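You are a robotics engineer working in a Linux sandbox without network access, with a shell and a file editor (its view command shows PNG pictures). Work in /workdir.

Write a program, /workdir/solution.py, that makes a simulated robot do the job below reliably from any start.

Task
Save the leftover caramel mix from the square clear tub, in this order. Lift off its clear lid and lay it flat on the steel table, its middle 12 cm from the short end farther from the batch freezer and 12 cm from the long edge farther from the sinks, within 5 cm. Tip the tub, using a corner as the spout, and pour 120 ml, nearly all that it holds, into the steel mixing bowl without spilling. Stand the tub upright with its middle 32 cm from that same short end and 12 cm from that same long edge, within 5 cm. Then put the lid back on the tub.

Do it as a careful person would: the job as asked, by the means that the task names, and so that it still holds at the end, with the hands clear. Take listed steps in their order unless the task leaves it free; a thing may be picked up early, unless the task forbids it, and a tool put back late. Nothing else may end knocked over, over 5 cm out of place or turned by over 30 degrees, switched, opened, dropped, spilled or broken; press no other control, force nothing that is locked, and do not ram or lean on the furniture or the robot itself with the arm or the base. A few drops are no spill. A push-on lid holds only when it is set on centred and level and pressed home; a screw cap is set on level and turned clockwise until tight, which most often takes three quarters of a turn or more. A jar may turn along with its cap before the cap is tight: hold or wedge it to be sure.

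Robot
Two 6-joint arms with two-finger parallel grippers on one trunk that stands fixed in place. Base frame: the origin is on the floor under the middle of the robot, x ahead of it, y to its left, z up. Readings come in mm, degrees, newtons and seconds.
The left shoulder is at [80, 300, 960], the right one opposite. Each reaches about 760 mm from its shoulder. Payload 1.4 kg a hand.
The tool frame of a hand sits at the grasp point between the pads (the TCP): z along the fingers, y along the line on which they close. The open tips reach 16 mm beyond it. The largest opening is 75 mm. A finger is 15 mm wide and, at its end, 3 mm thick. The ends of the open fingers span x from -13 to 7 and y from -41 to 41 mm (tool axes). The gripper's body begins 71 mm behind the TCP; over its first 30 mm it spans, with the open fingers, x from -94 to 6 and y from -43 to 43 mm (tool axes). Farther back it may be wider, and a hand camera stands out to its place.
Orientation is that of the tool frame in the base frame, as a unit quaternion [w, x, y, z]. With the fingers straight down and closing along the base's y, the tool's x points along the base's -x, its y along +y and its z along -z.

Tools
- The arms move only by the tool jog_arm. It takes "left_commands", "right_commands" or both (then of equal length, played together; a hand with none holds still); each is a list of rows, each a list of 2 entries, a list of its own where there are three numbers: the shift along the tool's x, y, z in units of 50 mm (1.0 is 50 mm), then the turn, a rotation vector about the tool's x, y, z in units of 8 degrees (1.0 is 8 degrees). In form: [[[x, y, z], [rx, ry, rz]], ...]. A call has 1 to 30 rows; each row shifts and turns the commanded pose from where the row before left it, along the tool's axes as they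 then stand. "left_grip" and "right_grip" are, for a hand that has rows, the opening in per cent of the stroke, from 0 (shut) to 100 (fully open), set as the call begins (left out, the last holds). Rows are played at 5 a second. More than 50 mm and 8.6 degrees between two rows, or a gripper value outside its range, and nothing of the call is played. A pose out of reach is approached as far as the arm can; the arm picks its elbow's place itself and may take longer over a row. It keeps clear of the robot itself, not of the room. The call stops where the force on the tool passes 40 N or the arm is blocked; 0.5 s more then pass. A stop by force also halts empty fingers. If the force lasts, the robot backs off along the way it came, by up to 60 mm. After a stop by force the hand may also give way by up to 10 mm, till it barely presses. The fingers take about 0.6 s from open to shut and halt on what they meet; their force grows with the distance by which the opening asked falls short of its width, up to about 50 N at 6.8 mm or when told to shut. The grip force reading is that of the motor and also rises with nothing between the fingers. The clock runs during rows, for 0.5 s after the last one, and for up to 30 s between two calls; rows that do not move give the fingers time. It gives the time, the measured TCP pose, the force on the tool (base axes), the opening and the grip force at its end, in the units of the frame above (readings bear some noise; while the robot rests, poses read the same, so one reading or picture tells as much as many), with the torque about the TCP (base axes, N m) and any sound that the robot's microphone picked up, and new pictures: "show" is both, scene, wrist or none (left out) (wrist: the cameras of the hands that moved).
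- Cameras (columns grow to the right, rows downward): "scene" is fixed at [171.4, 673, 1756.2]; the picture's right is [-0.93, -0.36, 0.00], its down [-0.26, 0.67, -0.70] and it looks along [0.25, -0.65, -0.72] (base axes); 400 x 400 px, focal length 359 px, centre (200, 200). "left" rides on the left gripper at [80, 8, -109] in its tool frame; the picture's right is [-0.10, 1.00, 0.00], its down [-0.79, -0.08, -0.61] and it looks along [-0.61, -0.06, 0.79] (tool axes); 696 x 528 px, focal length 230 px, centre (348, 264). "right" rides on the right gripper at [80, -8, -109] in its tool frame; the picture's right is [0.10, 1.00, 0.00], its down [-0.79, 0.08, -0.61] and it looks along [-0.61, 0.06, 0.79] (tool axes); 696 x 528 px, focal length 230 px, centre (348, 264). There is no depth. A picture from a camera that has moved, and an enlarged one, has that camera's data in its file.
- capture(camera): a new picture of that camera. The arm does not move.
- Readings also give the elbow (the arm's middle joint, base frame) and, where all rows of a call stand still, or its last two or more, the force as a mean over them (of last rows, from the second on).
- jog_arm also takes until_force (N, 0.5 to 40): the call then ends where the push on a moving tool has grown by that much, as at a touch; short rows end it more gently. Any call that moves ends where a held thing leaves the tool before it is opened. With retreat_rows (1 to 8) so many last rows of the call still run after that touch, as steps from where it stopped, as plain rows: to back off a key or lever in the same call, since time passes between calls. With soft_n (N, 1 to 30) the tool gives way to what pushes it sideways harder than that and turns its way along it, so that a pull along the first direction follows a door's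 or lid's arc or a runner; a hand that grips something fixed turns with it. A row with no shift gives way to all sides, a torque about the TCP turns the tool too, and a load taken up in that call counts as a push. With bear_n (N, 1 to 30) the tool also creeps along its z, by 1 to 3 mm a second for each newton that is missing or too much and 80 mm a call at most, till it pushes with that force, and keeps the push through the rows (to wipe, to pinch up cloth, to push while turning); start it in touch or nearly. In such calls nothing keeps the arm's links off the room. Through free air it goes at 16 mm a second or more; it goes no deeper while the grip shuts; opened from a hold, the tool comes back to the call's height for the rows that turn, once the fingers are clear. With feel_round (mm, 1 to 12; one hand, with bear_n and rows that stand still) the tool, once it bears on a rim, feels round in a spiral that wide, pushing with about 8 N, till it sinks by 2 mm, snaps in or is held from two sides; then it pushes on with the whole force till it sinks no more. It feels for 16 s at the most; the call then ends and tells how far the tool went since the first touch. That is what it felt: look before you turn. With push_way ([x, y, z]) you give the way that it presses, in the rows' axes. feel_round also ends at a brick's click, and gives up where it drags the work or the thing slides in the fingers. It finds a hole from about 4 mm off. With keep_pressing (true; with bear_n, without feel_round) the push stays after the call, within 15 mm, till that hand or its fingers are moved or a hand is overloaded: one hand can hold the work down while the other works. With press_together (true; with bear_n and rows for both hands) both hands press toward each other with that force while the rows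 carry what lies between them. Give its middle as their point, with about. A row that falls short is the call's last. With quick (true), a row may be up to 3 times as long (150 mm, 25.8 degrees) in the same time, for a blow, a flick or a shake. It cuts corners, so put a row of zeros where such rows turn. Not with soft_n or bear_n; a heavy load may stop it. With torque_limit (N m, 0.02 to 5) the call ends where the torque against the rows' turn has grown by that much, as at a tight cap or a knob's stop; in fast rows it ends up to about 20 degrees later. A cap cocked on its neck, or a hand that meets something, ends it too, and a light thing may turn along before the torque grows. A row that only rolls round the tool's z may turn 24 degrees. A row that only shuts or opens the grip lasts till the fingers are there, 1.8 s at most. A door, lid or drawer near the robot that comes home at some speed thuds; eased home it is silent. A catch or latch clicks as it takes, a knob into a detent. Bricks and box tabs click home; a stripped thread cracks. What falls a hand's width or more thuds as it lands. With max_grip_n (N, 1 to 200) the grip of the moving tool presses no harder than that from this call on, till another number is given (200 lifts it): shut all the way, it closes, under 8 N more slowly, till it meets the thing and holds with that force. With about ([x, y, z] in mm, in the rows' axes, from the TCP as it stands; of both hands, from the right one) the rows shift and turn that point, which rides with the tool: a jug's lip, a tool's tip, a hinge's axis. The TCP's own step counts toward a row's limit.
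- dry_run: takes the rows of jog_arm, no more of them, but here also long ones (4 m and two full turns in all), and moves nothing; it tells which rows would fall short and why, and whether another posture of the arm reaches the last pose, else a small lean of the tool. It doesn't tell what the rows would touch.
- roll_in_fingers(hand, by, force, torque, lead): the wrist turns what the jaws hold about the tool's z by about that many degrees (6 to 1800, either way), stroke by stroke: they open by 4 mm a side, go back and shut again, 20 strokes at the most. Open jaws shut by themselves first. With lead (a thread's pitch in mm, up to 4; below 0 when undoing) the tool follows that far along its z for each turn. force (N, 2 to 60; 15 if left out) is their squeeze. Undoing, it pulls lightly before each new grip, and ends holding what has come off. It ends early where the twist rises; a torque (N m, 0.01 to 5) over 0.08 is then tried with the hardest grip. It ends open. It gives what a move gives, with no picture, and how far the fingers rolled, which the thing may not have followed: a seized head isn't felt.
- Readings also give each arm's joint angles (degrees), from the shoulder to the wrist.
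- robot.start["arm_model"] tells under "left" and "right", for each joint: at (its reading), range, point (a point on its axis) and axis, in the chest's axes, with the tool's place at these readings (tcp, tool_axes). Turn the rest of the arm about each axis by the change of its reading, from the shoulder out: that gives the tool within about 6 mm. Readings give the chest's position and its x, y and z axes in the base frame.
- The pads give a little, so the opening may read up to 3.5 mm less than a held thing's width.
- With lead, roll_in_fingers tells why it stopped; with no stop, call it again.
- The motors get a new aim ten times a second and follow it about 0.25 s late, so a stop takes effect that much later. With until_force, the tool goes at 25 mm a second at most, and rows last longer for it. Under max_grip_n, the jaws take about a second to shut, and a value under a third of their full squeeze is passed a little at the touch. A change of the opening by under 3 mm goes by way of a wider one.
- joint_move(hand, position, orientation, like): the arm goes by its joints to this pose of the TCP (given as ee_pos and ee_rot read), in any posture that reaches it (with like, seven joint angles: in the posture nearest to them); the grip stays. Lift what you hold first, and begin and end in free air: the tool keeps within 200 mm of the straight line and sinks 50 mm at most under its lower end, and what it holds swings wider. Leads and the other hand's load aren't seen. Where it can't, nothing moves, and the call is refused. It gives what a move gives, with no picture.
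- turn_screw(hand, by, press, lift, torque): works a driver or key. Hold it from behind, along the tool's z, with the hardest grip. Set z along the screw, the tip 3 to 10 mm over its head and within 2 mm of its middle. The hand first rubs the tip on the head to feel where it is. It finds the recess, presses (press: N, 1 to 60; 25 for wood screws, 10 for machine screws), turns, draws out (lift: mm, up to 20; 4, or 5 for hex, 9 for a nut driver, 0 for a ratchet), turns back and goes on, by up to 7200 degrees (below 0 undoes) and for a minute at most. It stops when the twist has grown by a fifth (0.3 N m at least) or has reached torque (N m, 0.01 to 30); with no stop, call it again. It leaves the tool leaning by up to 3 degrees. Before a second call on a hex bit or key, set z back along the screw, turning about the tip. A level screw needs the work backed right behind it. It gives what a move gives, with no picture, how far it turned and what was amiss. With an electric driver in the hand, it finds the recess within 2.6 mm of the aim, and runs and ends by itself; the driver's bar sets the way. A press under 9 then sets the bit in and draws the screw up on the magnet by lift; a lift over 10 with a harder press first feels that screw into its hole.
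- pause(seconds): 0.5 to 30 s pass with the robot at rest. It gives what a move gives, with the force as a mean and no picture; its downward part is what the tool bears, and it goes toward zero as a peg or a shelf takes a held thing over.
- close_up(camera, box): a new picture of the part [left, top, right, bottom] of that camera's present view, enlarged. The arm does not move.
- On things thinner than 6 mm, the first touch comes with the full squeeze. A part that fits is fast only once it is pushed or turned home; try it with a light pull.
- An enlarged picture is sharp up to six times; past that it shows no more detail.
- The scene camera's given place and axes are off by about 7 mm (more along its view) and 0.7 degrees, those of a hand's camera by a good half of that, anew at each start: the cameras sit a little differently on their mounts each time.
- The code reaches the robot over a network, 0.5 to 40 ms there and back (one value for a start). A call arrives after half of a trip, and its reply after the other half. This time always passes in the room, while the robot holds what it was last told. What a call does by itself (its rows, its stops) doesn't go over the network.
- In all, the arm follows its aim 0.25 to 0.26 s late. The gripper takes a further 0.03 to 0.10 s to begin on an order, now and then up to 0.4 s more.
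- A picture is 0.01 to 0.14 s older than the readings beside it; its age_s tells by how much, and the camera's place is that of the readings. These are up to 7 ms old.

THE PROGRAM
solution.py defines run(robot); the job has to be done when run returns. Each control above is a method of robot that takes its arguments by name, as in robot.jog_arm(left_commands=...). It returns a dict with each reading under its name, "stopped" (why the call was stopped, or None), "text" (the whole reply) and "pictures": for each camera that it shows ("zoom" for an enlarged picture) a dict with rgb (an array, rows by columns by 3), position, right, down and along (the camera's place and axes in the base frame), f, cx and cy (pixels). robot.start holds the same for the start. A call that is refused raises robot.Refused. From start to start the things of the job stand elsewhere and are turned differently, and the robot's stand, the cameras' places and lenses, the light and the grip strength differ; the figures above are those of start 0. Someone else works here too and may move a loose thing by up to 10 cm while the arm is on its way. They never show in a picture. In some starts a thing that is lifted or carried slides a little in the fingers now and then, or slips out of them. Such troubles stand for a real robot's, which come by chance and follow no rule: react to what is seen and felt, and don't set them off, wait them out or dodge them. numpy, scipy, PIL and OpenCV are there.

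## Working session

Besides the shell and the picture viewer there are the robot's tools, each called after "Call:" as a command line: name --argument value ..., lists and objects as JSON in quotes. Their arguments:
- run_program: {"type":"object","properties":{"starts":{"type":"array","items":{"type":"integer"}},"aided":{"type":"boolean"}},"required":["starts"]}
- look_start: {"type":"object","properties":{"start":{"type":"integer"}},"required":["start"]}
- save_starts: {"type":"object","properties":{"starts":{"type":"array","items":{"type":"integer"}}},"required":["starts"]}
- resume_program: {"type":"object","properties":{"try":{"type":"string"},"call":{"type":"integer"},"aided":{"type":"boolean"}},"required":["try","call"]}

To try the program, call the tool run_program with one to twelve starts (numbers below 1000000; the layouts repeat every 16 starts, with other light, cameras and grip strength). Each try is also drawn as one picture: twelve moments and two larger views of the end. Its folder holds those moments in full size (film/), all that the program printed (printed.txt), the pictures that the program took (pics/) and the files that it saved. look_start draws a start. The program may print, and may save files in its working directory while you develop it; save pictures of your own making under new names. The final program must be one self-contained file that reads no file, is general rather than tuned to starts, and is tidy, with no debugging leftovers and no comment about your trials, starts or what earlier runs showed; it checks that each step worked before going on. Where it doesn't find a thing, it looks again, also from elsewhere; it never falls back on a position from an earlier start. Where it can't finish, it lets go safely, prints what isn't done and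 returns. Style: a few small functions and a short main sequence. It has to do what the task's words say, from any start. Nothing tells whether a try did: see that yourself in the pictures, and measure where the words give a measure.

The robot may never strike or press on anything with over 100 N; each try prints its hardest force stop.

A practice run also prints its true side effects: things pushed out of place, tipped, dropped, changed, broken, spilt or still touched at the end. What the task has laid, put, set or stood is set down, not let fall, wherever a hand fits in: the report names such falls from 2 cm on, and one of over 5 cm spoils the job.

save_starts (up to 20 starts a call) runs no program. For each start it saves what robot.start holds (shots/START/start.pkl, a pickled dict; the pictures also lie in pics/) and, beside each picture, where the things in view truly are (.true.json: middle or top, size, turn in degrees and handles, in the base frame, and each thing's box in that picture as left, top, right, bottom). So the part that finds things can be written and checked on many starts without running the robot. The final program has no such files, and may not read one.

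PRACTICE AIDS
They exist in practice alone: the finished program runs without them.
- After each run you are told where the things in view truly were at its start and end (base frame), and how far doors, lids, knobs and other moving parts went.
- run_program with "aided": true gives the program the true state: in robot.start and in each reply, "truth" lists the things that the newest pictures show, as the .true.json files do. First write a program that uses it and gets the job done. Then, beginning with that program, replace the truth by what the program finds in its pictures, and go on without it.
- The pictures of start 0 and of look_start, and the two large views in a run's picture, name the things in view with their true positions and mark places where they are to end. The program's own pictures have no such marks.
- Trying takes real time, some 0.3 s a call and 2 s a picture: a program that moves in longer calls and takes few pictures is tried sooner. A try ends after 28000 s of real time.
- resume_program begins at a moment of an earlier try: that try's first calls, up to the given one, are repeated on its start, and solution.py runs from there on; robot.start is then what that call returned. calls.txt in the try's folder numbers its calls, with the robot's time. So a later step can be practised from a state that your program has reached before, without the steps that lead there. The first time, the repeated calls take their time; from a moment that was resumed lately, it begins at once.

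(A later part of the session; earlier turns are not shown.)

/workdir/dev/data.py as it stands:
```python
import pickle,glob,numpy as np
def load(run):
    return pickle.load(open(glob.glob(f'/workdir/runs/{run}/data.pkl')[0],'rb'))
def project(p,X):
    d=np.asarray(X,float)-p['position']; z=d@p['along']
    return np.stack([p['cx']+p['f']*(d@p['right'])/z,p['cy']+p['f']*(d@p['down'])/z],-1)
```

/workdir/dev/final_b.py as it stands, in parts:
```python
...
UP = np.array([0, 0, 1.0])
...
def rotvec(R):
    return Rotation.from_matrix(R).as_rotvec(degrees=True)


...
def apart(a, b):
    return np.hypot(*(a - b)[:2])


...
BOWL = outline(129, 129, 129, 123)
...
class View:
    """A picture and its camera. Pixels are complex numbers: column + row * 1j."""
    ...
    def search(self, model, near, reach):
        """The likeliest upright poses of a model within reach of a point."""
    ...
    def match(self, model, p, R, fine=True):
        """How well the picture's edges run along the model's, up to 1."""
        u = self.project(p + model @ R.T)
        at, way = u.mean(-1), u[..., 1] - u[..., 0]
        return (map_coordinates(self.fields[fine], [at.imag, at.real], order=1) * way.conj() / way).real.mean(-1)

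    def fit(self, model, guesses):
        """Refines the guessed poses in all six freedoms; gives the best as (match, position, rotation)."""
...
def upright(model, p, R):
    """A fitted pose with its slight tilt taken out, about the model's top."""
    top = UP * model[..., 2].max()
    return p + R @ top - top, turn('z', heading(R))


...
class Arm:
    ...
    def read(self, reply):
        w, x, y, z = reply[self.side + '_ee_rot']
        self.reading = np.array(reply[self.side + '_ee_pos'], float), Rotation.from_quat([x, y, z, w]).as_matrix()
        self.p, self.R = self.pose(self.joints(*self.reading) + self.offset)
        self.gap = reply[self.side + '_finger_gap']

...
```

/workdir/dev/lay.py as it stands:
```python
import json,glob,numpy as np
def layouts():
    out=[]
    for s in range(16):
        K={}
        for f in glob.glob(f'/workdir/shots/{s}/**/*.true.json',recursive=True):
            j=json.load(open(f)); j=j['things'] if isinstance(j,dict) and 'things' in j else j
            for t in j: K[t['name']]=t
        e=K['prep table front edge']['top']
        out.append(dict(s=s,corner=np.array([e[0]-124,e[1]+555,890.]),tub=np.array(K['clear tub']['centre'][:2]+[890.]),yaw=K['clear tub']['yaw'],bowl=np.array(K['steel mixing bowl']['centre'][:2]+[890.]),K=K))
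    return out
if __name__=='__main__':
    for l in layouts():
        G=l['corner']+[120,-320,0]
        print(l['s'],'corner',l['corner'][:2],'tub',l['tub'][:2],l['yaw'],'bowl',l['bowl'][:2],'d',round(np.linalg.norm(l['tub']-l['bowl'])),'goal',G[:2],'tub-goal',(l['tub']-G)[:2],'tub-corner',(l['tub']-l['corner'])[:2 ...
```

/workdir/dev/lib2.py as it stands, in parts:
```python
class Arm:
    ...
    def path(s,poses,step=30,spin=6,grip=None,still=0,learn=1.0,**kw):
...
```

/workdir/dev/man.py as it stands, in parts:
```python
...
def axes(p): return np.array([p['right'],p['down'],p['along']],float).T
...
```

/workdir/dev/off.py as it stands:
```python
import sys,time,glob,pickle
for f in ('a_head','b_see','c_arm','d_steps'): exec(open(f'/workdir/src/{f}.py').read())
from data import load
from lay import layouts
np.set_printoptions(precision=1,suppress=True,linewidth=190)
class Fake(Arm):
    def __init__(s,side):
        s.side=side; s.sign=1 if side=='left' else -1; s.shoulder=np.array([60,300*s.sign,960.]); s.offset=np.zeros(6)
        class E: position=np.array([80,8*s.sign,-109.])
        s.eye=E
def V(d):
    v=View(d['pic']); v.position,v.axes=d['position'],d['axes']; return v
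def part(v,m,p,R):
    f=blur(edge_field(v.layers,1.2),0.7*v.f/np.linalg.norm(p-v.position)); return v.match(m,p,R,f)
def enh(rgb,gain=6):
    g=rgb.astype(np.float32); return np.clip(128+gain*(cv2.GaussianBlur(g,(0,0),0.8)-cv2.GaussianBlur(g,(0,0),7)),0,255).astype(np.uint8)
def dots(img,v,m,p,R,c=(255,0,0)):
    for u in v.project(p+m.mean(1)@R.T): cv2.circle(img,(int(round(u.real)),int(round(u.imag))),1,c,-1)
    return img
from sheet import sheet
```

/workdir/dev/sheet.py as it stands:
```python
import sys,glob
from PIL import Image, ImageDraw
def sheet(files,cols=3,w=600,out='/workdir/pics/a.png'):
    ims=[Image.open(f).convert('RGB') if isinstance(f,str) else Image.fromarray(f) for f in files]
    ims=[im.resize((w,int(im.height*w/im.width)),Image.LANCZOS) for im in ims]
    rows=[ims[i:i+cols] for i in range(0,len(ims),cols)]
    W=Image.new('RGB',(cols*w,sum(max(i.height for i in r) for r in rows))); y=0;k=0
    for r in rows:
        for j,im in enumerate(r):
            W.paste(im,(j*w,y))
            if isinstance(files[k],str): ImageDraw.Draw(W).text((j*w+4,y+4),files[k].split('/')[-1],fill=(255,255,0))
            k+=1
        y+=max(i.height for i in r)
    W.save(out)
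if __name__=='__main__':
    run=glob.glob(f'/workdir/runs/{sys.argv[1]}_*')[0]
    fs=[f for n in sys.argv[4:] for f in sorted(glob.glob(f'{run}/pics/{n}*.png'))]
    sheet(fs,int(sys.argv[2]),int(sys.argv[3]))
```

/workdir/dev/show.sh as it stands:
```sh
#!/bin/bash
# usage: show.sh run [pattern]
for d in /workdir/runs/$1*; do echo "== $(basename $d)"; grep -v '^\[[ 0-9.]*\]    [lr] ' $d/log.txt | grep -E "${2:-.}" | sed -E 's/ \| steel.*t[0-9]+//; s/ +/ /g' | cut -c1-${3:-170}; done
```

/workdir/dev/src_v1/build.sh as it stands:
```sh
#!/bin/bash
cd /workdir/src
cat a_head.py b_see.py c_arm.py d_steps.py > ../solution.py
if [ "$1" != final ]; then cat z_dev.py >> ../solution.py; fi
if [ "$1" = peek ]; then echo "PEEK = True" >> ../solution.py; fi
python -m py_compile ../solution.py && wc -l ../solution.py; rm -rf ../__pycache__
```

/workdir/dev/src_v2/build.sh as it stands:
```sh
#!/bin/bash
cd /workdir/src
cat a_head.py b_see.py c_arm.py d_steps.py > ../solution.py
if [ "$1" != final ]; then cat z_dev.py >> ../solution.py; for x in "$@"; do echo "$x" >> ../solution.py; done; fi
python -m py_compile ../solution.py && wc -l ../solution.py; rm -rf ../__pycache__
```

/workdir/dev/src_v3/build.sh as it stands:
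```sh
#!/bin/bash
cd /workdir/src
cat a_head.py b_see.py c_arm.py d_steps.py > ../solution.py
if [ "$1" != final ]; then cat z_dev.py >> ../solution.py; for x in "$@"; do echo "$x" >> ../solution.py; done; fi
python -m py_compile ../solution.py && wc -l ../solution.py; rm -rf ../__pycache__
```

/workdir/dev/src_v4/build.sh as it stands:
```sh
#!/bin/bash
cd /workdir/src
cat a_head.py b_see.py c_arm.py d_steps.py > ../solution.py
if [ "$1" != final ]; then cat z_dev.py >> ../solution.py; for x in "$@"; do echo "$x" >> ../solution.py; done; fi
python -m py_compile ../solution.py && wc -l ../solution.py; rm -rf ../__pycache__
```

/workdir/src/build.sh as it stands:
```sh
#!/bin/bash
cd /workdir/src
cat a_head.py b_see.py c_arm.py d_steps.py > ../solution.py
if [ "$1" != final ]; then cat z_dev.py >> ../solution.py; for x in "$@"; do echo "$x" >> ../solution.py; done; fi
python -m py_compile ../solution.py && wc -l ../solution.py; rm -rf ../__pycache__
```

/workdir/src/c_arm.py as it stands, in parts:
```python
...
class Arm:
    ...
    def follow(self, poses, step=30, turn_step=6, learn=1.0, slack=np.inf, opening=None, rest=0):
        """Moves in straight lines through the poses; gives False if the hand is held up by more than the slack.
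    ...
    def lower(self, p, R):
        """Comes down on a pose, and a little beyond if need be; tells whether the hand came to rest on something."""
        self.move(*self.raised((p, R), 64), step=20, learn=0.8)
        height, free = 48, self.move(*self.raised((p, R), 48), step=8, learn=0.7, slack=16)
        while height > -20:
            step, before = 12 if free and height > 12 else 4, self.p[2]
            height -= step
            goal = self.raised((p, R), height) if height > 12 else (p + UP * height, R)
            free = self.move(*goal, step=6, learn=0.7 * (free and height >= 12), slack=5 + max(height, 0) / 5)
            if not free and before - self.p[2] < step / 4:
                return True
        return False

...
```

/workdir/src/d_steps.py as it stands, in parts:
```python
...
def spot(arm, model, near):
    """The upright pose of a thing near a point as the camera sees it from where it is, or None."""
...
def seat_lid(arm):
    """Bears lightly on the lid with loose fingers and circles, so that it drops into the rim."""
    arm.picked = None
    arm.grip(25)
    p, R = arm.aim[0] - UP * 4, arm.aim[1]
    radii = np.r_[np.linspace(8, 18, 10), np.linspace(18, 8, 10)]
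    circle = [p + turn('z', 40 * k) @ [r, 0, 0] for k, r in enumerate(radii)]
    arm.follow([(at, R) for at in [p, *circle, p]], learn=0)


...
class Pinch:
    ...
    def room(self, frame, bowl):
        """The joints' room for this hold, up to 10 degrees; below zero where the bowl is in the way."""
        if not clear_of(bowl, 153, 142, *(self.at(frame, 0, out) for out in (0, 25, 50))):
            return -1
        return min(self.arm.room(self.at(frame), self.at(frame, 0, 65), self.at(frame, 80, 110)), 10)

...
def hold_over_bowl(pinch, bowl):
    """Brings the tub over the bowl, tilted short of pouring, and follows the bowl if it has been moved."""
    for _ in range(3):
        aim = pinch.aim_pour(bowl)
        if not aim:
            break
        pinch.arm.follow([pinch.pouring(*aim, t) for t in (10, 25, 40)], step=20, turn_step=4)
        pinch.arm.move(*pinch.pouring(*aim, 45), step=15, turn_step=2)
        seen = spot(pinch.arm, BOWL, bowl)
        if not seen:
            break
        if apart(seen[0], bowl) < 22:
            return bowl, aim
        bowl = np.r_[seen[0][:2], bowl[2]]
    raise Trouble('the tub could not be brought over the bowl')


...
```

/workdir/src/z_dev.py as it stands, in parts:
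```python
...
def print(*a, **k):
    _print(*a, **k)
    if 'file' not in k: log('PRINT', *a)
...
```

View /workdir/runs/030_start313/film.png

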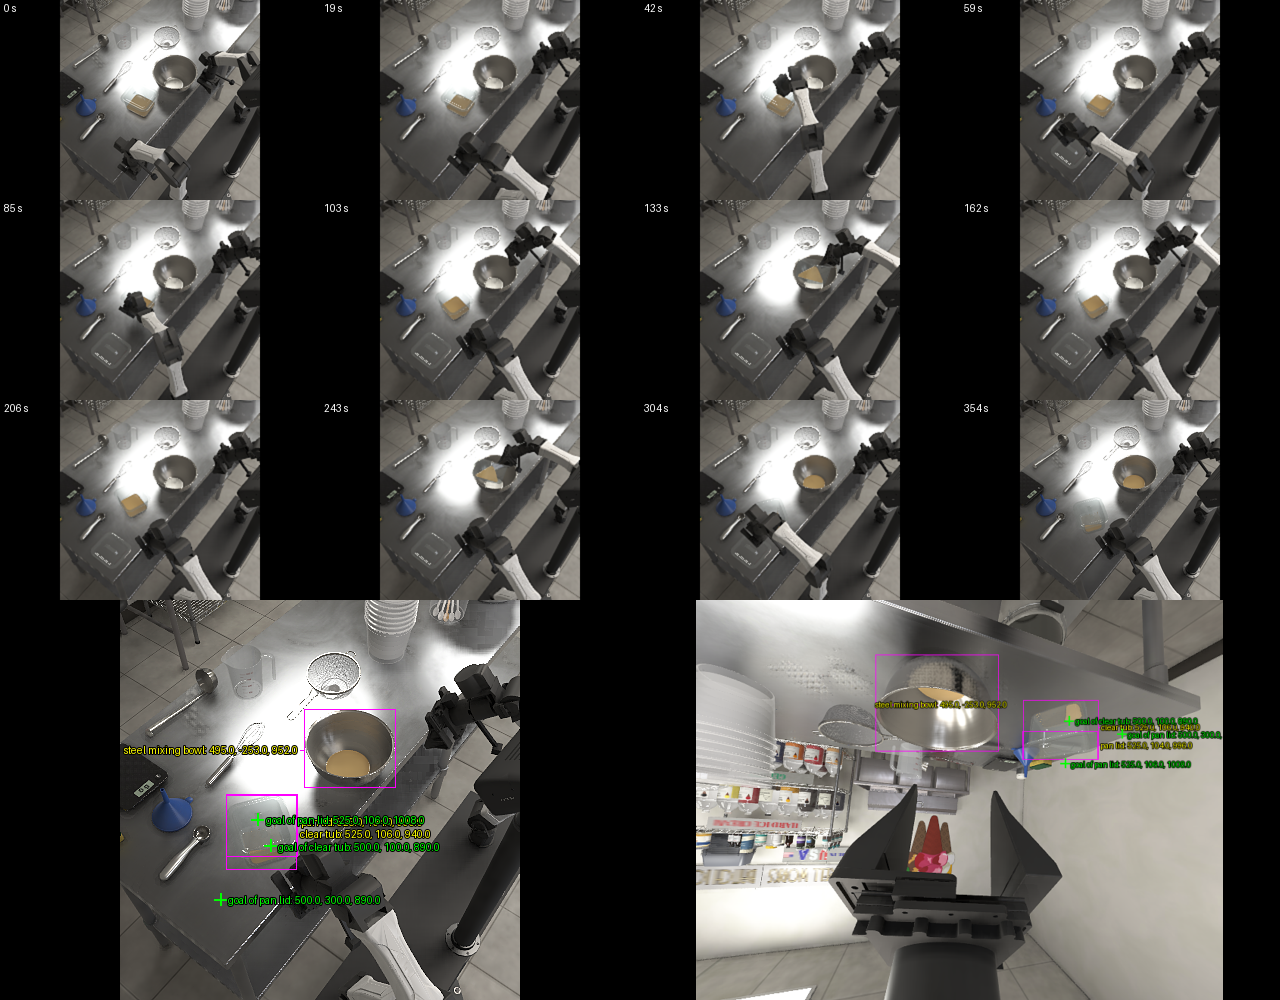

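```bash
cd /workdir/runs/030_start313 && ls . film pics | tr '\n' ' ' | cut -c1-2500; echo; cut -c1-110 calls.txt | sed -n 40,200p | grep -v jog_arm | head -70
```

```text
.: calls.txt film film.png pics printed.txt solution.py  film: 00_0s.png 01_19s.png 02_42s.png 03_59s.png 04_85s.png 05_103s.png 06_133s.png 07_162s.png 08_206s.png 09_243s.png 10_304s.png 11_354s.png  pics: 000_left.json 000_left.png 000_right.json 000_right.png 000_scene.json 000_scene.png 007_right.json 007_right.png 009_right.json 009_right.png 012_right.json 012_right.png 015_left.json 015_left.png 018_left.json 018_left.png 020_left.json 020_left.png 023_zoom.json 023_zoom.png 025_zoom.json 025_zoom.png 027_zoom.json 027_zoom.png 061_zoom.json 061_zoom.png 063_zoom.json 063_zoom.png 066_zoom.json 066_zoom.png 068_zoom.json 068_zoom.png 070_zoom.json 070_zoom.png 071_zoom.json 071_zoom.png 076_zoom.json 076_zoom.png 091_zoom.json 091_zoom.png 093_zoom.json 093_zoom.png 096_zoom.json 096_zoom.png 098_zoom.json 098_zoom.png 099_zoom.json 099_zoom.png 102_zoom.json 102_zoom.png 109_zoom.json 109_zoom.png 118_zoom.json 118_zoom.png 121_zoom.json 121_zoom.png 122_zoom.json 122_zoom.png 124_zoom.json 124_zoom.png 142_zoom.json 142_zoom.png 144_zoom.json 144_zoom.png 147_zoom.json 147_zoom.png 149_zoom.json 149_zoom.png 150_zoom.json 150_zoom.png 152_zoom.json 152_zoom.png 159_zoom.json 159_zoom.png 168_zoom.json 168_zoom.png 169_zoom.json 169_zoom.png 170_zoom.json 170_zoom.png 187_zoom.json 187_zoom.png 189_zoom.json 189_zoom.png 191_zoom.json 191_zoom.png 194_zoom.json 194_zoom.png 195_zoom.json 195_zoom.png 197_zoom.json 197_zoom.png 203_zoom.json 203_zoom.png 212_zoom.json 212_zoom.png 223_right.json 223_right.png 233_right.json 233_right.png 248_zoom.json 248_zoom.png 251_zoom.json 251_zoom.png 253_zoom.json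 253_zoom.png 255_zoom.json 255_zoom.png 257_zoom.json 257_zoom.png 283_zoom.json 283_zoom.png 291_zoom.json 291_zoom.png 292_zoom.json 292_zoom.png 

51 61.3 s close_up
53 64.1 s close_up
55 67.6 s close_up
57 70.1 s close_up
59 72.6 s close_up
60 73.2 s close_up
63 79.4 s close_up
75 96.8 s close_up
77 100.2 s close_up
79 102.8 s close_up
81 105.7 s close_up
82 106.2 s close_up
84 108.8 s close_up
90 116.0 s close_up
98 127.5 s close_up
101 132.9 s close_up
102 133.4 s close_up
103 134.3 s close_up
119 156.4 s close_up
121 159.9 s close_up
123 162.4 s close_up
125 165.0 s close_up
126 165.5 s close_up
128 168.4 s close_up
134 175.8 s close_up
142 187.3 s close_up
143 187.8 s close_up
144 188.7 s close_up
159 210.1 s close_up
161 213.6 s close_up
163 215.7 s close_up
165 218.5 s close_up
166 219.0 s close_up
168 221.9 s close_up
174 229.2 s close_up
182 240.8 s close_up
187 253.8 s pause
190 259.6 s pause
191 259.6 s capture
196 273.2 s pause
199 279.3 s pause
200 279.3 s capture
```

```bash
cd /workdir/dev && cat > t45.py <<'E'
exec(open('off.py').read())
import json
from PIL import Image
def pic(run,n):
    f=f'/workdir/runs/{run}/pics/{n:03d}_zoom'; j=json.load(open(f+'.json')); j['rgb']=np.array(Image.open(f+'.png').convert('RGB')); return j
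ims=[]; bowl=np.array([495,-253,890.])
for n in (118,121,122,124,168,169,170,212):
    v=View(pic('030_start313',n)); out=[]
    m,p,R=v.fit(BOWL,v.search(BOWL,bowl,120)); print(n,round(m,2),upright(BOWL,p,R)[0]-bowl,rotvec(R)[:2],'cam',v.position-bowl)
    ims.append(dots(v.rgb.copy(),v,BOWL,p,R))
sheet(ims,4,420)
E
python t45.py
```

```text
118 0.52 [ 8.9 -8.  -6.5] [ 3.9 -1. ] cam [-152.3   85.8  294.8]
121 0.31 [-17.   19.2  -1.4] [-0.5  0.2] cam [-168.5   63.8  294.3]
122 0.32 [-16.4  16.   -2.6] [0.2 0.4] cam [-168.5   63.8  294.2]
124 0.31 [-17.1  15.6  -2.1] [-0.   0.7] cam [-168.5   63.7  294.1]
168 0.6 [  8.8 -15.4 -23.7] [ 2.1 -0.6] cam [-160.2   80.5  296.3]
169 0.46 [  8.9 -10.5  -6.4] [-1.5 -1. ] cam [-160.2   80.5  296.2]
170 0.62 [ 10.6 -14.6 -23.8] [1.3 0.8] cam [-160.2   80.4  296.2]
212 0.71 [ 10.4 -16.4 -32.1] [0.7 5.1] cam [-158.9   82.   295. ]
```

View /workdir/pics/a.png

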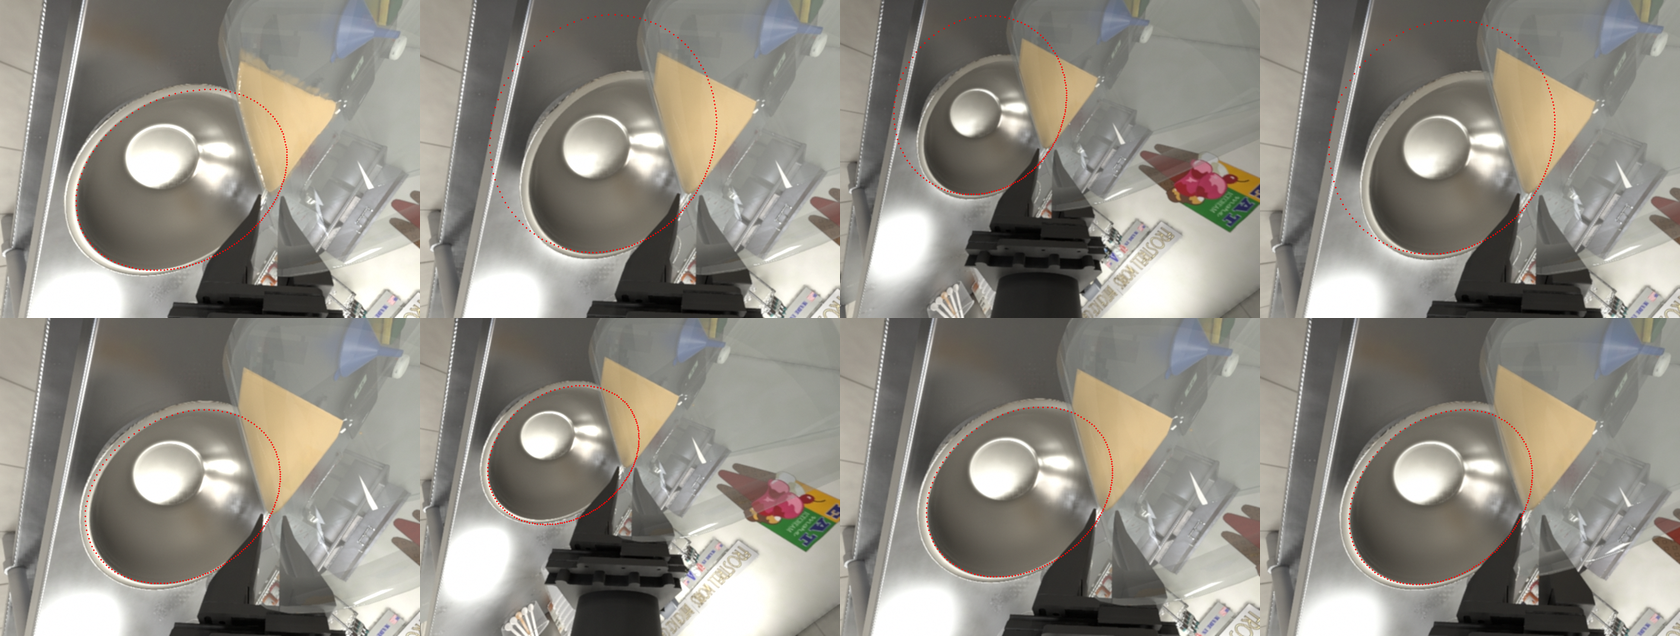

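```bash
cd /workdir && src/build.sh "PEEK = True" && cd dev && cat > t46.py <<'E'
exec(open('off.py').read())
import os
for run in sorted(os.listdir('../runs')):
    if run[:3]<'020': continue
    try: D=load(run)
    except Exception: continue
    for i,d in enumerate(D):
        if d['name']=='BOWL' and 'spot' in d['who'] and d['position'][2]>1150 and i>10 and any('confirm' in e['who'] and e['name']!='LID' for e in D[max(i-8,0):i]) and apart(d['position'],d['result'][1])<230:
            m,p,R=d['result']; g=d['guesses'][0][0]
            print(run,i,round(m,2),'from guess',upright(BOWL,p,R)[0]-g,'z',round(g[2]),'tilt',rotvec(R)[:2],'h',round(d['position'][2]-g[2]))
E
python t46.py | sed -E 's/ +/ /g'
```

```text
1064 ../solution.py
020_start2 29 0.8 from guess [ 1.8 -8. -11.1] z 894 tilt [1.5 3.3] h 290
020_start4 26 0.59 from guess [-1.5 -0.9 0.5] z 897 tilt [-0.2 0.6] h 291
020_start5 15 0.58 from guess [ 0.3 -2.9 -8.8] z 896 tilt [-0.6 2.2] h 292
020_start8 15 0.74 from guess [ 1.7 -3.2 -11.1] z 895 tilt [-0.5 1.2] h 290
022_start0 15 0.49 from guess [0.7 1.1 0.4] z 891 tilt [-1. -0.6] h 291
022_start1 15 0.64 from guess [-1. -3. -4.5] z 892 tilt [ 2.6 -0.1] h 290
022_start3 15 0.58 from guess [ 0.9 -0.5 -2.6] z 895 tilt [ 0.4 -1.6] h 291
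022_start6 15 0.63 from guess [ 0.1 -11.5 -10.7] z 891 tilt [-1. -0.5] h 290
022_start7 15 0.56 from guess [ 0.4 -3.3 -3.2] z 898 tilt [-1.4 -1.5] h 291
022_start9 29 0.58 from guess [ 1.2 -5.2 -10.8] z 895 tilt [ 0.7 -0.7] h 289
023_start10 15 0.59 from guess [-0.7 -1.5 -1. ] z 892 tilt [ 0.3 -1.8] h 291
023_start11 15 0.54 from guess [ 2. -0.6 -4. ] z 894 tilt [ 1.6 -1.5] h 288
023_start12 29 0.58 from guess [ 0.8 -3.2 -4.4] z 892 tilt [-0.3 -0.6] h 287
023_start13 15 0.58 from guess [-1.9 -2.3 -4.9] z 896 tilt [-0. -1.6] h 289
023_start14 15 0.73 from guess [ 0.3 -4.6 -1.4] z 892 tilt [ 1.3 -1.8] h 290
023_start14 17 0.73 from guess [-0.4 -2.8 -1.3] z 892 tilt [ 0.6 -2.4] h 289
023_start14 18 0.56 from guess [ 1.5 -1. -3.9] z 892 tilt [-1.9 -0.3] h 291
023_start15 15 0.6 from guess [ 1.3 -2.7 -1.7] z 894 tilt [ 1.3 -0.8] h 294
024_start100 15 0.61 from guess [ -1.9 -5. -10.5] z 888 tilt [-3.1 1.3] h 288
024_start101 15 0.57 from guess [ 1.5 -6.5 -6.9] z 896 tilt [ 0.3 -0.3] h 292
024_start102 15 0.66 from guess [ 0.4 -2.9 -2.7] z 894 tilt [-0.7 -2.3] h 290
024_start103 23 0.53 from guess [-0.5 -2.1 -3.9] z 894 tilt [-0.2 2.1] h 291
024_start104 15 0.73 from guess [ 1.3 -2.2 -7.5] z 892 tilt [0.2 2.5] h 291
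024_start105 22 0.55 from guess [-1.2 -1.9 -3.9] z 888 tilt [-0. -0.7] h 290
024_start106 15 0.78 from guess [ -1.1 -0.6 -14.9] z 893 tilt [3.1 4.1] h 289
024_start107 15 0.51 from guess [-3.1 -2. -0.3] z 888 tilt [-1.1 -2.1] h 292
024_start108 22 0.59 from guess [ 0.6 -2.3 -4. ] z 892 tilt [-0.2 -1.3] h 291
024_start109 15 0.59 from guess [ 0.8 -6.6 -10.4] z 898 tilt [-1.5 -1.9] h 287
024_start110 17 0.86 from guess [ 0.2 -7.4 -10.7] z 891 tilt [2.4 0.5] h 289
024_start110 18 0.86 from guess [-3.8 -0.3 -9.7] z 891 tilt [2. 1.1] h 289
024_start110 19 0.84 from guess [ -1.4 -5.2 -10.7] z 891 tilt [2. 0.7] h 289
024_start110 20 0.57 from guess [-0.9 -2.4 -5.7] z 891 tilt [-1.5 -2.8] h 290
024_start111 17 0.57 from guess [ 1.1 -1.7 -2.4] z 894 tilt [ 2.6 -2. ] h 296
027_start208 22 0.49 from guess [ 1.8 -0.8 -0.3] z 891 tilt [ 0.7 -0.3] h 289
027_start212 15 0.58 from guess [ 1.8 -2.2 -3.6] z 891 tilt [0. 0.6] h 291
027_start213 15 0.56 from guess [ 0.7 -1.2 -3.6] z 892 tilt [-1.9 -0.5] h 290
027_start217 22 0.57 from guess [-0.9 -3.9 -4.6] z 894 tilt [ 1.1 -2.1] h 289
028_start12 37 0.58 from guess [-0.2 -2.7 -3.6] z 893 tilt [ 0.1 -0.8] h 286
028_start216 25 0.67 from guess [ 1.2 -1.8 -5.3] z 890 tilt [-0.5 2.8] h 286
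028_start28 37 0.5 from guess [ 2.4 -0.7 -3.2] z 897 tilt [ 0.6 -1. ] h 286
028_start8 25 0.57 from guess [ 0.9 -1.9 -5.9] z 896 tilt [-1.3 -1.8] h 286
```

Call:
run_program --starts '[313,310,305]' --aided true

```text
start 313: the program ran to its end; ended at 307 s after 232 calls; force stops 0; side effects: none; picture: runs/031_start313/film.png
truly, at the start (base frame, mm): pan lid middle [555.0, -7.0, 996.0], turned -174.0 degrees; prep table front edge top [504.0, -135.0, 890.0], turned -90.0 degrees; clear tub middle [555.0, -7.0, 940.0], turned -174.0 degrees; steel mixing bowl middle [495.0, -253.0, 952.0], turned 179.0 degrees; ice cream scoop middle [675.0, 260.0, 903.0], turned -86.0 degrees
truly, at the end (base frame, mm): pan lid middle [505.0, 97.0, 996.0], turned 155.0 degrees; prep table front edge top [504.0, -135.0, 890.0], turned -90.0 degrees; clear tub middle [505.0, 99.0, 940.0], turned 155.0 degrees; steel mixing bowl middle [495.0, -253.0, 952.0], turned 179.0 degrees
truly, parts that move: kitchen scale tare button slides from 0 (shut) to 2 (open) mm: -0 at the start, -0 to -0 on the way, -0 at the end
Trouble: the left hand missed its hold
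Done.

start 310: the program ran to its end; ended at 214 s after 176 calls; force stops 0; side effects: none; picture: runs/031_start310/film.png
truly, at the start (base frame, mm): pan lid middle [430.0, -33.0, 996.0], turned 172.0 degrees; prep table front edge top [454.0, -185.0, 890.0], turned -90.0 degrees; clear tub middle [430.0, -33.0, 940.0], turned 172.0 degrees; steel mixing bowl middle [442.0, -298.0, 952.0], turned -91.0 degrees; ice cream scoop middle [625.0, 210.0, 903.0], turned -86.0 degrees
truly, at the end (base frame, mm): pan lid middle [452.0, 55.0, 996.0], turned 161.0 degrees; prep table front edge top [454.0, -185.0, 890.0], turned -90.0 degrees; clear tub middle [451.0, 54.0, 940.0], turned 161.0 degrees; steel mixing bowl middle [442.0, -298.0, 952.0], turned -92.0 degrees
truly, parts that move: kitchen scale tare button slides from 0 (shut) to 2 (open) mm: -0 at the start, -0 to -0 on the way, -0 at the end
Trouble: the left arm stopped: stopped in row 2 (left hand): the held thing left the tool; the commanded pose is now the measured one
Done.

start 305: the program ran to its end; ended at 358 s after 292 calls; force stops 0; side effects: none; picture: runs/031_start305/film.png
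truly, at the start (base frame, mm): pan lid middle [594.0, 71.0, 996.0], turned -178.0 degrees; prep table front edge top [654.0, -85.0, 890.0], turned -90.0 degrees; clear tub middle [594.0, 71.0, 940.0], turned -178.0 degrees; steel mixing bowl middle [639.0, -260.0, 952.0], turned -83.0 degrees; ice cream scoop middle [825.0, 310.0, 903.0], turned -86.0 degrees
truly, at the end (base frame, mm): pan lid middle [647.0, 132.0, 996.0], turned 169.0 degrees; prep table front edge top [654.0, -85.0, 890.0], turned -90.0 degrees; clear tub middle [646.0, 132.0, 940.0], turned 169.0 degrees; steel mixing bowl middle [639.0, -260.0, 952.0], turned -83.0 degrees
truly, parts that move: kitchen scale tare button slides from 0 (shut) to 2 (open) mm: -0 at the start, -0 to -0 on the way, -0 at the end
Trouble: the left hand cannot reach [ 640.  136. 1026.]
Trouble: the left hand cannot reach [ 640.  136. 1026.]
Done.
```

```bash
cd /workdir && dev/show.sh 031_start313 'BOWL|SLIDE|PRINT|POOL|SEATED|PUT' 190; dev/show.sh 031_start305 'SLIDE|TRUE|PRINT|POOL|SEATED|PUT|REPLY' 190; dev/show.sh 031_start310 'SLIDE|TRUE|PRINT|POOL|SEATED|PUT|REPLY' 190;  grep -B14 -A3 'PRINT Trouble' runs/031_start305/log.txt | head -22 | sed -E 's/ +/ /g' | cut -c1-170
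```

```text
== 031_start313
[ 10 12.6] FIT 0 survey.first_sight BOWL 0.84 [ 528.4 -252.2 892.4] h76 err [33.4 0.8 2.9] yaw 76.5
[ 36 42.0] PUT [512.6 299.4 894.1] 0 (53,)
[ 57 67.7] FIT 14 find.spot BOWL 0.77 [ 529. -257.9 889.2] h80 err [34. -4.9 -0.3] yaw 80.9
[ 61 74.3] SLIDE left [ 0 60 0] 0 (array([ 8. , 60.8, 72.6]), 0)
[ 81 100.6] FIT 26 find.spot BOWL 0.77 [ 523.1 -254.1 898.8] h-7 err [28.1 -1.1 9.3] yaw -6.3
[101 124.9] FIT 37 hold_over_bowl.spot BOWL 0.67 [ 519.7 -259.3 876.1] h82 err [ 24.7 -6.3 -13.4] yaw 83.1
[110 143.5] POOL 47.0 pan l [496, 295, 899] y-180 t0 | clear [457, -133, 1133] y156 t37 {'foot_top_z': [1021.0, 1245.0]}
[119 163.6] POOL 16.4 pan l [496, 295, 899] y-180 t0 | clear [457, -134, 1135] y157 t37 {'foot_top_z': [1023.0, 1246.0]}
[128 184.1] POOL 8.9 pan l [496, 295, 899] y-180 t0 | clear [462, -134, 1131] y152 t34 {'foot_top_z': [1022.0, 1239.0]}
[145 206.7] SLIDE left [-34. -8.2 1.8] 0.0 (array([ 8. , 60.8, 72.6]), 0)
[179 245.2] PRINT Trouble: the left hand missed its hold
[209 280.7] PUT [521.5 101.2 988.4] -26 (45,)
[230 302.9] SEATED 1.5 pan l [505, 97, 996] y155 t0 | clear [505, 99, 940] y155 t0
[232 307.4] PRINT Done.
== 031_start305
[ 33 39.4] TRUE grasp pan l [596, 68, 996] y-178 t0 | clear [594, 68, 940] y-178 t0 tcp [ 593.1 71.8 1011.7]
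[ 35 42.2] PUT [643.1 345.4 892.8] 0 (47,)
[ 45 53.1] TRUE let_go pan l [648, 339, 899] y180 t0 | clear [594, 68, 940] y-178 t0 tcp [646. 345.5 922. ]
[ 66 81.0] TRUE grasp pan l [648, 339, 899] y180 t0 | clear [596, 66, 940] y-180 t0 tcp [612.5 0.5 965.7]
[ 84 111.7] POOL 11.7 pan l [648, 339, 899] y180 t0 | clear [595, -151, 1136] y165 t46 {'foot_top_z': [1015.0, 1257.0]}
[ 96 127.0] TRUE let_go pan l [648, 339, 899] y180 t0 | clear [615, 140, 940] y170 t0 tcp [630. 79.7 987.4]
[103 139.1] SLIDE left [32.7 3.2 0.4] 0.0 (array([ 8. , 60.8, 72.6]), 0)
[111 148.1] TRUE grasp pan l [648, 339, 899] y180 t0 | clear [615, 139, 941] y170 t1 tcp [632.6 201.1 966.9]
[114 152.2] TRUE let_go pan l [648, 339, 899] y180 t0 | clear [644, 136, 940] y170 t0 tcp [662.1 201.2 967.6]
[137 177.7] TRUE grasp pan l [648, 338, 899] y180 t0 | clear [644, 136, 940] y170 t0 tcp [645.3 341.6 913.2]
[140 182.2] PUT [640. 136.2 989.5] -10 (49,)
[148 190.9] TRUE seat_lid pan l [638, 130, 999] y170 t1 | clear [644, 136, 940] y170 t0 tcp [ 638.3 135.5 1043. ]
[148 190.9] PRINT Trouble: the left hand cannot reach [ 640. 136. 1026.]
[150 192.4] TRUE let_go pan l [638, 130, 999] y170 t1 | clear [644, 136, 940] y170 t0 tcp [ 640.5 135.1 1045.2]
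[168 215.7] TRUE grasp pan l [637, 125, 999] y169 t2 | clear [644, 136, 940] y170 t0 tcp [ 639. 129.6 1014.7]
[170 217.9] PUT [643.1 345.4 892.8] 0 (49,)
[183 230.7] TRUE let_go pan l [648, 341, 899] y179 t0 | clear [644, 136, 940] y170 t0 tcp [648. 345.3 914.7]
[203 253.0] TRUE grasp pan l [648, 341, 899] y179 t0 | clear [644, 136, 940] y170 t0 tcp [646.4 343.6 913.3]
[206 257.2] PUT [639.9 136.2 989.6] -10 (49,)
[214 265.8] TRUE seat_lid pan l [638, 132, 999] y169 t1 | clear [644, 136, 940] y170 t0 tcp [ 640.7 135.9 1047.4]
[214 265.8] PRINT Trouble: the left hand cannot reach [ 640. 136. 1026.]
[216 267.4] TRUE let_go pan l [638, 132, 999] y169 t1 | clear [644, 136, 940] y170 t0 tcp [ 640.7 135.9 1047.4]
[232 289.3] TRUE grasp pan l [637, 124, 999] y170 t1 | clear [644, 136, 940] y170 t0 tcp [ 662.5 124.7 1013.2]
[234 291.6] PUT [643.1 345.4 892.8] 0 (53,)
[245 302.8] TRUE let_go pan l [622, 341, 899] y179 t0 | clear [644, 136, 940] y170 t0 tcp [645.8 345.3 914.7]
[266 325.6] TRUE grasp pan l [622, 340, 899] y179 t0 | clear [644, 136, 940] y170 t0 tcp [622.5 342.9 912.2]
[269 330.0] PUT [640.7 136. 990.2] -10 (51,)
[281 341.6] TRUE seat_lid pan l [641, 131, 999] y169 t1 | clear [644, 136, 940] y170 t0 tcp [ 643.6 135.4 1015.1]
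[283 346.5] TRUE seat_lid pan l [647, 132, 996] y169 t0 | clear [646, 132, 940] y169 t0 tcp [ 645.8 137.7 1012.2]
[285 348.1] TRUE let_go pan l [647, 132, 996] y169 t0 | clear [646, 132, 940] y169 t0 tcp [ 643.7 139.3 1012.2]
[290 353.1] SEATED 1.8 pan l [647, 132, 996] y169 t0 | clear [646, 132, 940] y169 t0
[292 358.4] PRINT Done.
== 031_start310
[ 31 36.4] TRUE grasp pan l [431, -35, 996] y173 t0 | clear [430, -34, 940] y172 t0 tcp [ 428.7 -27.2 1012.1]
[ 33 38.6] PUT [443.5 253.5 891.8] 0 (45,)
[ 36 43.9] REPLY left joints allow a turn about the tool's z of: [130.0, -110.0] / stopped in row 2 (left hand): the held thing left the tool; the commanded pose is now the measured one
[ 36 43.9] PRINT Trouble: the left arm stopped: stopped in row 2 (left hand): the held thing left the tool; the commanded pose is now the measured one
[ 38 45.6] TRUE let_go pan l [448, 240, 899] y-180 t0 | clear [430, -34, 940] y172 t0 tcp [443.3 251.7 959.8]
[ 60 71.6] TRUE grasp pan l [450, 238, 899] y-180 t0 | clear [430, -34, 940] y172 t0 tcp [449.3 247.8 913.6]
[ 63 76.1] PUT [443.5 253.5 891.8] 0 (45,)
[ 74 85.9] TRUE let_go pan l [451, 245, 899] y-180 t0 | clear [430, -34, 940] y172 t0 tcp [449.5 252.2 914.4]
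[ 95 111.4] TRUE grasp pan l [451, 245, 899] y-180 t0 | clear [431, -31, 940] y171 t0 tcp [438.5 -92.3 965.3]
[113 141.0] POOL 8.2 pan l [451, 245, 899] y-180 t0 | clear [423, -180, 1143] y154 t47 {'foot_top_z': [1022.0, 1264.0]}
[127 155.8] TRUE let_go pan l [451, 245, 899] y-180 t0 | clear [448, 60, 940] y160 t0 tcp [447.9 2.6 974.3]
[150 182.4] TRUE grasp pan l [453, 243, 899] y-180 t0 | clear [448, 60, 940] y160 t0 tcp [451.8 252.6 913.7]
[153 187.2] PUT [444.1 64.4 988.3] -19 (45,)
[165 197.9] TRUE seat_lid pan l [448, 54, 998] y161 t1 | clear [449, 59, 940] y161 t0 tcp [ 448.9 62.4 1013.8]
[167 202.8] TRUE seat_lid pan l [451, 52, 996] y161 t0 | clear [450, 54, 940] y161 t0 tcp [ 453.3 61.2 1012. ]
[169 204.4] TRUE let_go pan l [452, 55, 996] y161 t0 | clear [451, 54, 940] y161 t0 tcp [ 452.1 59.2 1012.5]
[174 209.5] SEATED 1.8 pan l [452, 55, 996] y161 t0 | clear [451, 54, 940] y161 t0
[176 213.9] PRINT Done.
[137 177.7] TRUE grasp pan l [648, 338, 899] y180 t0 | clear [644, 136, 940] y170 t0 | steel [639, -260, 952] y-83 t0 tcp [645.3 341.6 913.2]
[138 179.1] l move_lid take_lid [643. 341.6 932.9] err [ -4. -0.1 -15.2] rot [ 0.1 1.3 -0. ] gap 17.2 room 45
[139 179.8] l move_lid take_lid [643.1 351.1 932.9] err [-1.9 -4.1 -4.5] rot [0.2 1.1 0. ] gap 17.2 room 45
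[140 182.2] l move_lid take_lid [ 643.1 351.1 1053. ] err [-2. 1.5 6.5] rot [-0.1 -1. 0.3] gap 17.2 room 11
[140 182.2] PUT [640. 136.2 989.5] -10 (49,)
[141 184.7] l put_lid put_lid [ 630. 136.2 1053. ] err [ 0.9 -0.8 1.2] rot [-0.2 0.3 -0.8] gap 17.2 room 4
[142 185.6] l put_lid lower [ 610. 136.2 1069.5] err [ 1.3 1.9 -13.2] rot [0.8 1.5 0.2] gap 17.2 room 11
[143 186.9] l put_lid lower [ 630. 136.2 1053.5] err [-1.3 -1. 11. ] rot [-0.3 -1.2 0.4] gap 17.2 room 4
[144 187.8] l put_lid lower [ 630. 136.2 1041.5] err [ -0.4 -1.2 -10.4] rot [ 0.4 1.1 -0.1] gap 17.2 room 11
[145 189.0] l put_lid lower [ 640. 136.2 1029.5] err [-2.9 -0.3 10.6] rot [-0.4 -1. 0.1] gap 17.2 room 9
[146 189.0] OFFSET 46 105 [0. 0.] pan l [637, 130, 1025] y170 t0 | clear [644, 136, 940] y170 t0 | steel [639, -260, 952] y-83 t0
[147 190.9] l close_tub seat_lid [ 640. 136.2 1029.5] err [-1.7 -0.7 13.5] rot [-0.4 -1.3 0.1] gap 25.1 room 9
[148 190.9] TRUE seat_lid pan l [638, 130, 999] y170 t1 | clear [644, 136, 940] y170 t0 | steel [639, -260, 952] y-83 t0 tcp [ 638.3 135.5 1043. ]
[148 190.9] l close_tub seat_lid [ 640. 136.2 1029.5] err [-1.7 -0.7 13.5] rot [-0.4 -1.3 0.1] gap 25.1 room 9
[148 190.9] PRINT Trouble: the left hand cannot reach [ 640. 136. 1026.]
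[149 192.4] l withdraw let_go [ 640. 136.2 1029.5] err [ 0.6 -1.1 15.6] rot [-0.6 -2. 0. ] gap 65.9 room 9
[150 192.4] TRUE let_go pan l [638, 130, 999] y170 t1 | clear [644, 136, 940] y170 t0 | steel [639, -260, 952] y-83 t0 tcp [ 640.5 135.1 1045.2]
[151 195.0] l withdraw let_go [ 590.6 135.3 1110.2] err [ 5.8 1.7 -12.8] rot [ 0.5 0.8 -0.2] gap 65.9 room 8
--
[203 253.0] TRUE grasp pan l [648, 341, 899] y179 t0 | clear [644, 136, 940] y170 t0 | steel [639, -260, 952] y-83 t0 tcp [646.4 343.6 913.3]
[204 254.3] l move_lid take_lid [642.7 343.3 933.1] err [ -3.1 -0.1 -15.5] rot [-0.2 1.6 0.1] gap 17.2 room 45
[205 255.1] l move_lid take_lid [642.9 351.1 933.1] err [ -3.7 -4.8 -11.7] rot [-0.1 1.8 -0.1] gap 17.2 room 45
```

```bash
cd /workdir/dev && cat > t47.py <<'E'
import re,os,numpy as np
rows=[]
for run in sorted(os.listdir('../runs')):
    if run[:3]<'022' or not os.path.exists(f'../runs/{run}/log.txt'): continue
    seq=[];who=None
    for l in open(f'../runs/{run}/log.txt'):
        m=re.match(r'\[\s*(\d+)\s+[\d.]+\]\s+([lr]) (\w+) lower \[(.*?)\] err \[(.*?)\].*room (-?\d+)',l)
        if m: who=m[3]; seq.append((np.array(m[4].split(),float),np.array(m[5].split(),float),int(m[6]))); call=m[1]
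        elif seq and not re.search('REPLY',l):
            z0=seq[0][0][2]-64; a,e,_=seq[-1]
            rows.append((who,run,call,a[2]+e[2]-z0,a[2]-z0,' '.join(f"{'>' if i and abs(s[0][0]-seq[i-1][0][0])>1 else ''}{s[0][2]-z0:.0f}:{s[0][2]+s[1][2]-z0:.0f}" for i,s in enumerate(seq)))); seq=[]
for w in sorted(set(r[0] for r in rows)):
    R=[r for r in rows if r[0]==w]; h=np.array([r[3] for r in R]); print(w,len(R),'rest height pct',np.percentile(h,[0,10,50,90,100]).round(1),'press',np.percentile([r[3]-r[4] for r in R],[0,10,50,90,100]).round(1))
    for r in sorted(R,key=lambda r:-r[3])[:12]: print('   ',r[1],r[2],r[5])
E
python t47.py
cat > t48.py <<'E'
exec(open('off.py').read())
import json
from PIL import Image
def pic(run,n):
    f=f'/workdir/runs/{run}/pics/{n:03d}_zoom'; j=json.load(open(f+'.json')); j['rgb']=np.array(Image.open(f+'.png').convert('RGB')); return j
d=load('031_start313')[37]; raw=View(d['pic']); C=raw.axes.T@d['axes']; t=raw.axes.T@(d['position']-raw.position)
bowl=d['guesses'][0][0].copy(); print(bowl); bowl[:2]=523,-254
for n in (118,121,122,124,168,169,170,212):
    v=View(pic('030_start313',n)); v.position=v.position+v.axes@t; v.axes=v.axes@C; o=[]
    for dz in (8,0,-8,-16,-28):
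        m,p,R=v.fit(BOWL,v.search(BOWL,bowl+UP*dz,120)); o.append(f'{m:.2f} {(upright(BOWL,p,R)[0]-bowl).round().astype(int)}')
    print(n,' | '.join(o))
E
python t48.py | sed -E 's/ +/ /g'
```

```text
put_lid 119 rest height pct [-5.9  2.8  8.3 13.6 52. ] press [ 0.   6.   8.  10.5 15.4]
    031_start310 36 64:75 52:52
    031_start305 211 64:54 >48:58 36:22 >24:38
    031_start305 145 64:51 >48:59 36:26 >24:35
    028_start28 176 64:64 48:51 36:33 24:21 12:19 8:18
    024_start101 125 64:65 48:50 36:34 24:19 12:16 8:16
    022_start6 129 64:65 48:50 36:32 24:19 12:17 8:16 4:16
    024_start104 42 64:78 48:50 36:37 24:25 12:18 8:16 4:15
    023_start10 125 64:64 48:47 36:31 24:23 12:15 8:15
    023_start10 213 64:65 48:46 36:30 24:23 12:16 8:15
    023_start10 274 64:58 48:55 36:39 24:24 12:14 8:14 4:14
    023_start10 158 64:64 48:49 36:31 24:20 12:14 8:13 4:14
    024_start105 175 64:66 48:51 36:33 24:19 12:15 8:14 4:14
stand_tub 35 rest height pct [ 0.6  2.4  8.3 24.7 34.1] press [ 5.8  6.8  9.7 16.8 26.5]
    024_start108 118 64:55 48:47 36:40 24:35 20:34
    027_start213 102 64:58 48:45 36:38 24:33 12:29 8:28 4:27 0:26
    031_start313 136 64:54 48:46 36:37 24:29 12:26 8:26
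    022_start1 103 64:60 >48:54 >36:32 24:28 >12:25
    027_start217 133 64:56 48:46 36:37 24:26 12:24
    023_start12 140 64:69 48:30 36:34 24:23 12:23
    027_start212 102 64:67 48:34 36:27 24:24 12:23
    028_start216 96 64:59 48:42 36:32 24:24 12:18 8:17
    024_start110 98 64:49 48:46 36:37 24:27 12:18 8:17 4:17
    024_start107 93 64:54 48:47 36:39 24:26 12:16 8:16
    023_start10 89 64:51 48:47 36:37 24:29 12:17 8:16
    028_start8 103 64:71 48:43 36:38 24:25 12:15 8:13 4:13
take_lid 125 rest height pct [-0.3  1.3  5.2  9.2 17.1] press [ 5.   5.4  7.3  8.7 11.5]
    031_start305 230 64:65 >48:45 >36:39 24:18 12:18 8:17
    023_start10 146 64:59 48:51 36:32 24:22 12:13 8:13 4:13
    023_start10 233 64:56 48:52 36:31 24:22 12:12 8:12 4:11
    025_start10 28 64:65 48:46 36:30 24:24 12:12 8:11 4:11
    023_start10 28 64:65 48:50 36:29 24:23 12:12 8:11 4:11
    023_start10 113 64:58 48:55 36:38 24:24 12:12 8:12 4:11
    023_start10 290 64:55 48:51 36:33 24:20 12:12 8:11 4:11
    023_start10 202 64:61 48:55 36:34 24:20 12:11 8:11 4:11
    023_start10 262 64:57 48:49 36:32 24:22 12:12 8:11 4:11
    023_start10 174 64:56 48:51 36:34 24:19 12:12 8:11 4:11
    028_start28 164 64:59 48:54 36:38 24:23 12:12 8:11 4:11
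    028_start28 139 64:61 48:55 36:36 24:24 12:12 8:10 4:10
withdraw 6 rest height pct [1.5 1.5 1.7 2.2 2.7] press [5.5 5.6 6.2 9.7 9.7]
    025_start10 227 64:59 48:45 36:38 24:32 12:16 8:9 4:5 0:2 -4:3
    025_start10 116 64:61 48:45 36:38 24:28 12:18 8:10 4:7 0:3 -4:1 -8:2
    025_start10 264 64:61 48:46 36:36 24:31 12:18 8:8 4:6 0:2 -4:2
    025_start10 153 64:62 48:48 36:38 24:31 12:14 8:9 4:5 -0:2 -4:2
    025_start10 78 64:65 48:44 36:35 24:29 12:18 8:10 4:6 -0:3 -4:1 -8:2
    025_start10 190 64:64 48:47 36:37 24:30 12:13 8:8 4:5 -0:2 -4:1
[ 519.1 -254.1 894.7]
118 0.39 [-29 25 11] | 0.72 [ -6 -7 -15] | 0.76 [ -4 -11 -22] | 0.71 [ -4 -6 -17] | 0.77 [ -2 -16 -29]
121 0.33 [-37 -81 8] | 0.33 [-42 8 2] | 0.59 [ -1 -1 -20] | 0.59 [ 0 -1 -21] | 0.63 [ 5 -10 -28]
122 0.33 [-37 -81 11] | 0.34 [-42 7 2] | 0.56 [ -7 -4 -13] | 0.58 [ -3 -3 -18] | 0.49 [-17 -40 -29]
124 0.33 [-37 -81 8] | 0.50 [-1 0 -5] | 0.58 [ -6 -3 -14] | 0.57 [ 0 -2 -21] | 0.49 [-16 -42 -31]
168 0.38 [-25 26 5] | 0.38 [-33 7 -2] | 0.69 [ -3 -4 -19] | 0.67 [ -3 -6 -19] | 0.74 [ 2 -15 -28]
169 0.45 [-22 25 5] | 0.37 [-35 9 -1] | 0.70 [ -2 -6 -20] | 0.71 [ 1 -5 -24] | 0.74 [ 4 -16 -33]
170 0.36 [-35 23 8] | 0.38 [-34 7 -2] | 0.70 [ 1 -5 -23] | 0.72 [ -1 -15 -28] | 0.73 [ 1 -15 -28]
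212 0.38 [-20 25 9] | 0.39 [-33 5 -5] | 0.67 [ -4 -10 -20] | 0.67 [ -3 -8 -21] | 0.71 [ -2 -15 -28]
```

```bash
cd /workdir && python - <<'E'
f='src/c_arm.py'; s=open(f).read()
s=s.replace("if not free and before - self.p[2] < step / 4:","if not free and step == 4 and before - self.p[2] < 1:")
open(f,'w').write(s)
f='src/d_steps.py'; s=open(f).read()
s=s.replace("        seen = spot(pinch.arm, BOWL, bowl)\n","        seen = next(filter(None, (spot(pinch.arm, BOWL, bowl - UP * sag) for sag in (8, 20, -2))), None)\n")
s=s.replace("    arm.follow([(at, R) for at in [p, *circle, p]], learn=0)","    arm.follow([(at, R) for at in [p, *circle, p] if arm.room((at, R)) > -1], learn=0)")
open(f,'w').write(s)
E
cd dev && cat > t49.py <<'E'
exec(open('off.py').read())
import os
from multiprocessing import Pool
def one(run):
    out=[]
    try: D=load(run)
    except Exception: return out
    for i,d in enumerate(D):
        if d['name']=='BOWL' and 'spot' in d['who'] and d['position'][2]>1150 and i>10 and any('confirm' in e['who'] and e['name']!='LID' for e in D[max(i-8,0):i]) and apart(d['position'],d['result'][1])<230:
            g=d['guesses'][0][0]; v=V(d); o=[]
            for dz in (0,8,20):
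                m,p,R=v.fit(BOWL,v.search(BOWL,g-UP*dz,120)); o.append([m,*(upright(BOWL,p,R)[0]-g)[:2]])
            out.append(o)
    return out
with Pool(2) as P: A=np.array(sum(P.map(one,[r for r in sorted(os.listdir('../runs')) if r[:3]>='020']),[]))
np.set_printoptions(precision=2)
for k,dz in enumerate((0,8,20)): print(dz,len(A),'match',np.percentile(A[:,k,0],[0,10,50]),'dist',np.percentile(np.hypot(A[:,k,1],A[:,k,2]),[50,90,100]),'mean',A[:,k,1:].mean(0))
E
OMP_NUM_THREADS=1 python t49.py
```

```text
0 44 match [0.49 0.53 0.58] dist [ 2.87  6.12 11.46] mean [ 0.14 -2.86]
8 44 match [0.52 0.56 0.6 ] dist [ 6.06  9.77 10.9 ] mean [ 1.38 -5.22]
20 44 match [0.47 0.53 0.6 ] dist [13.7  21.15 43.48] mean [  1.77 -13.78]
```

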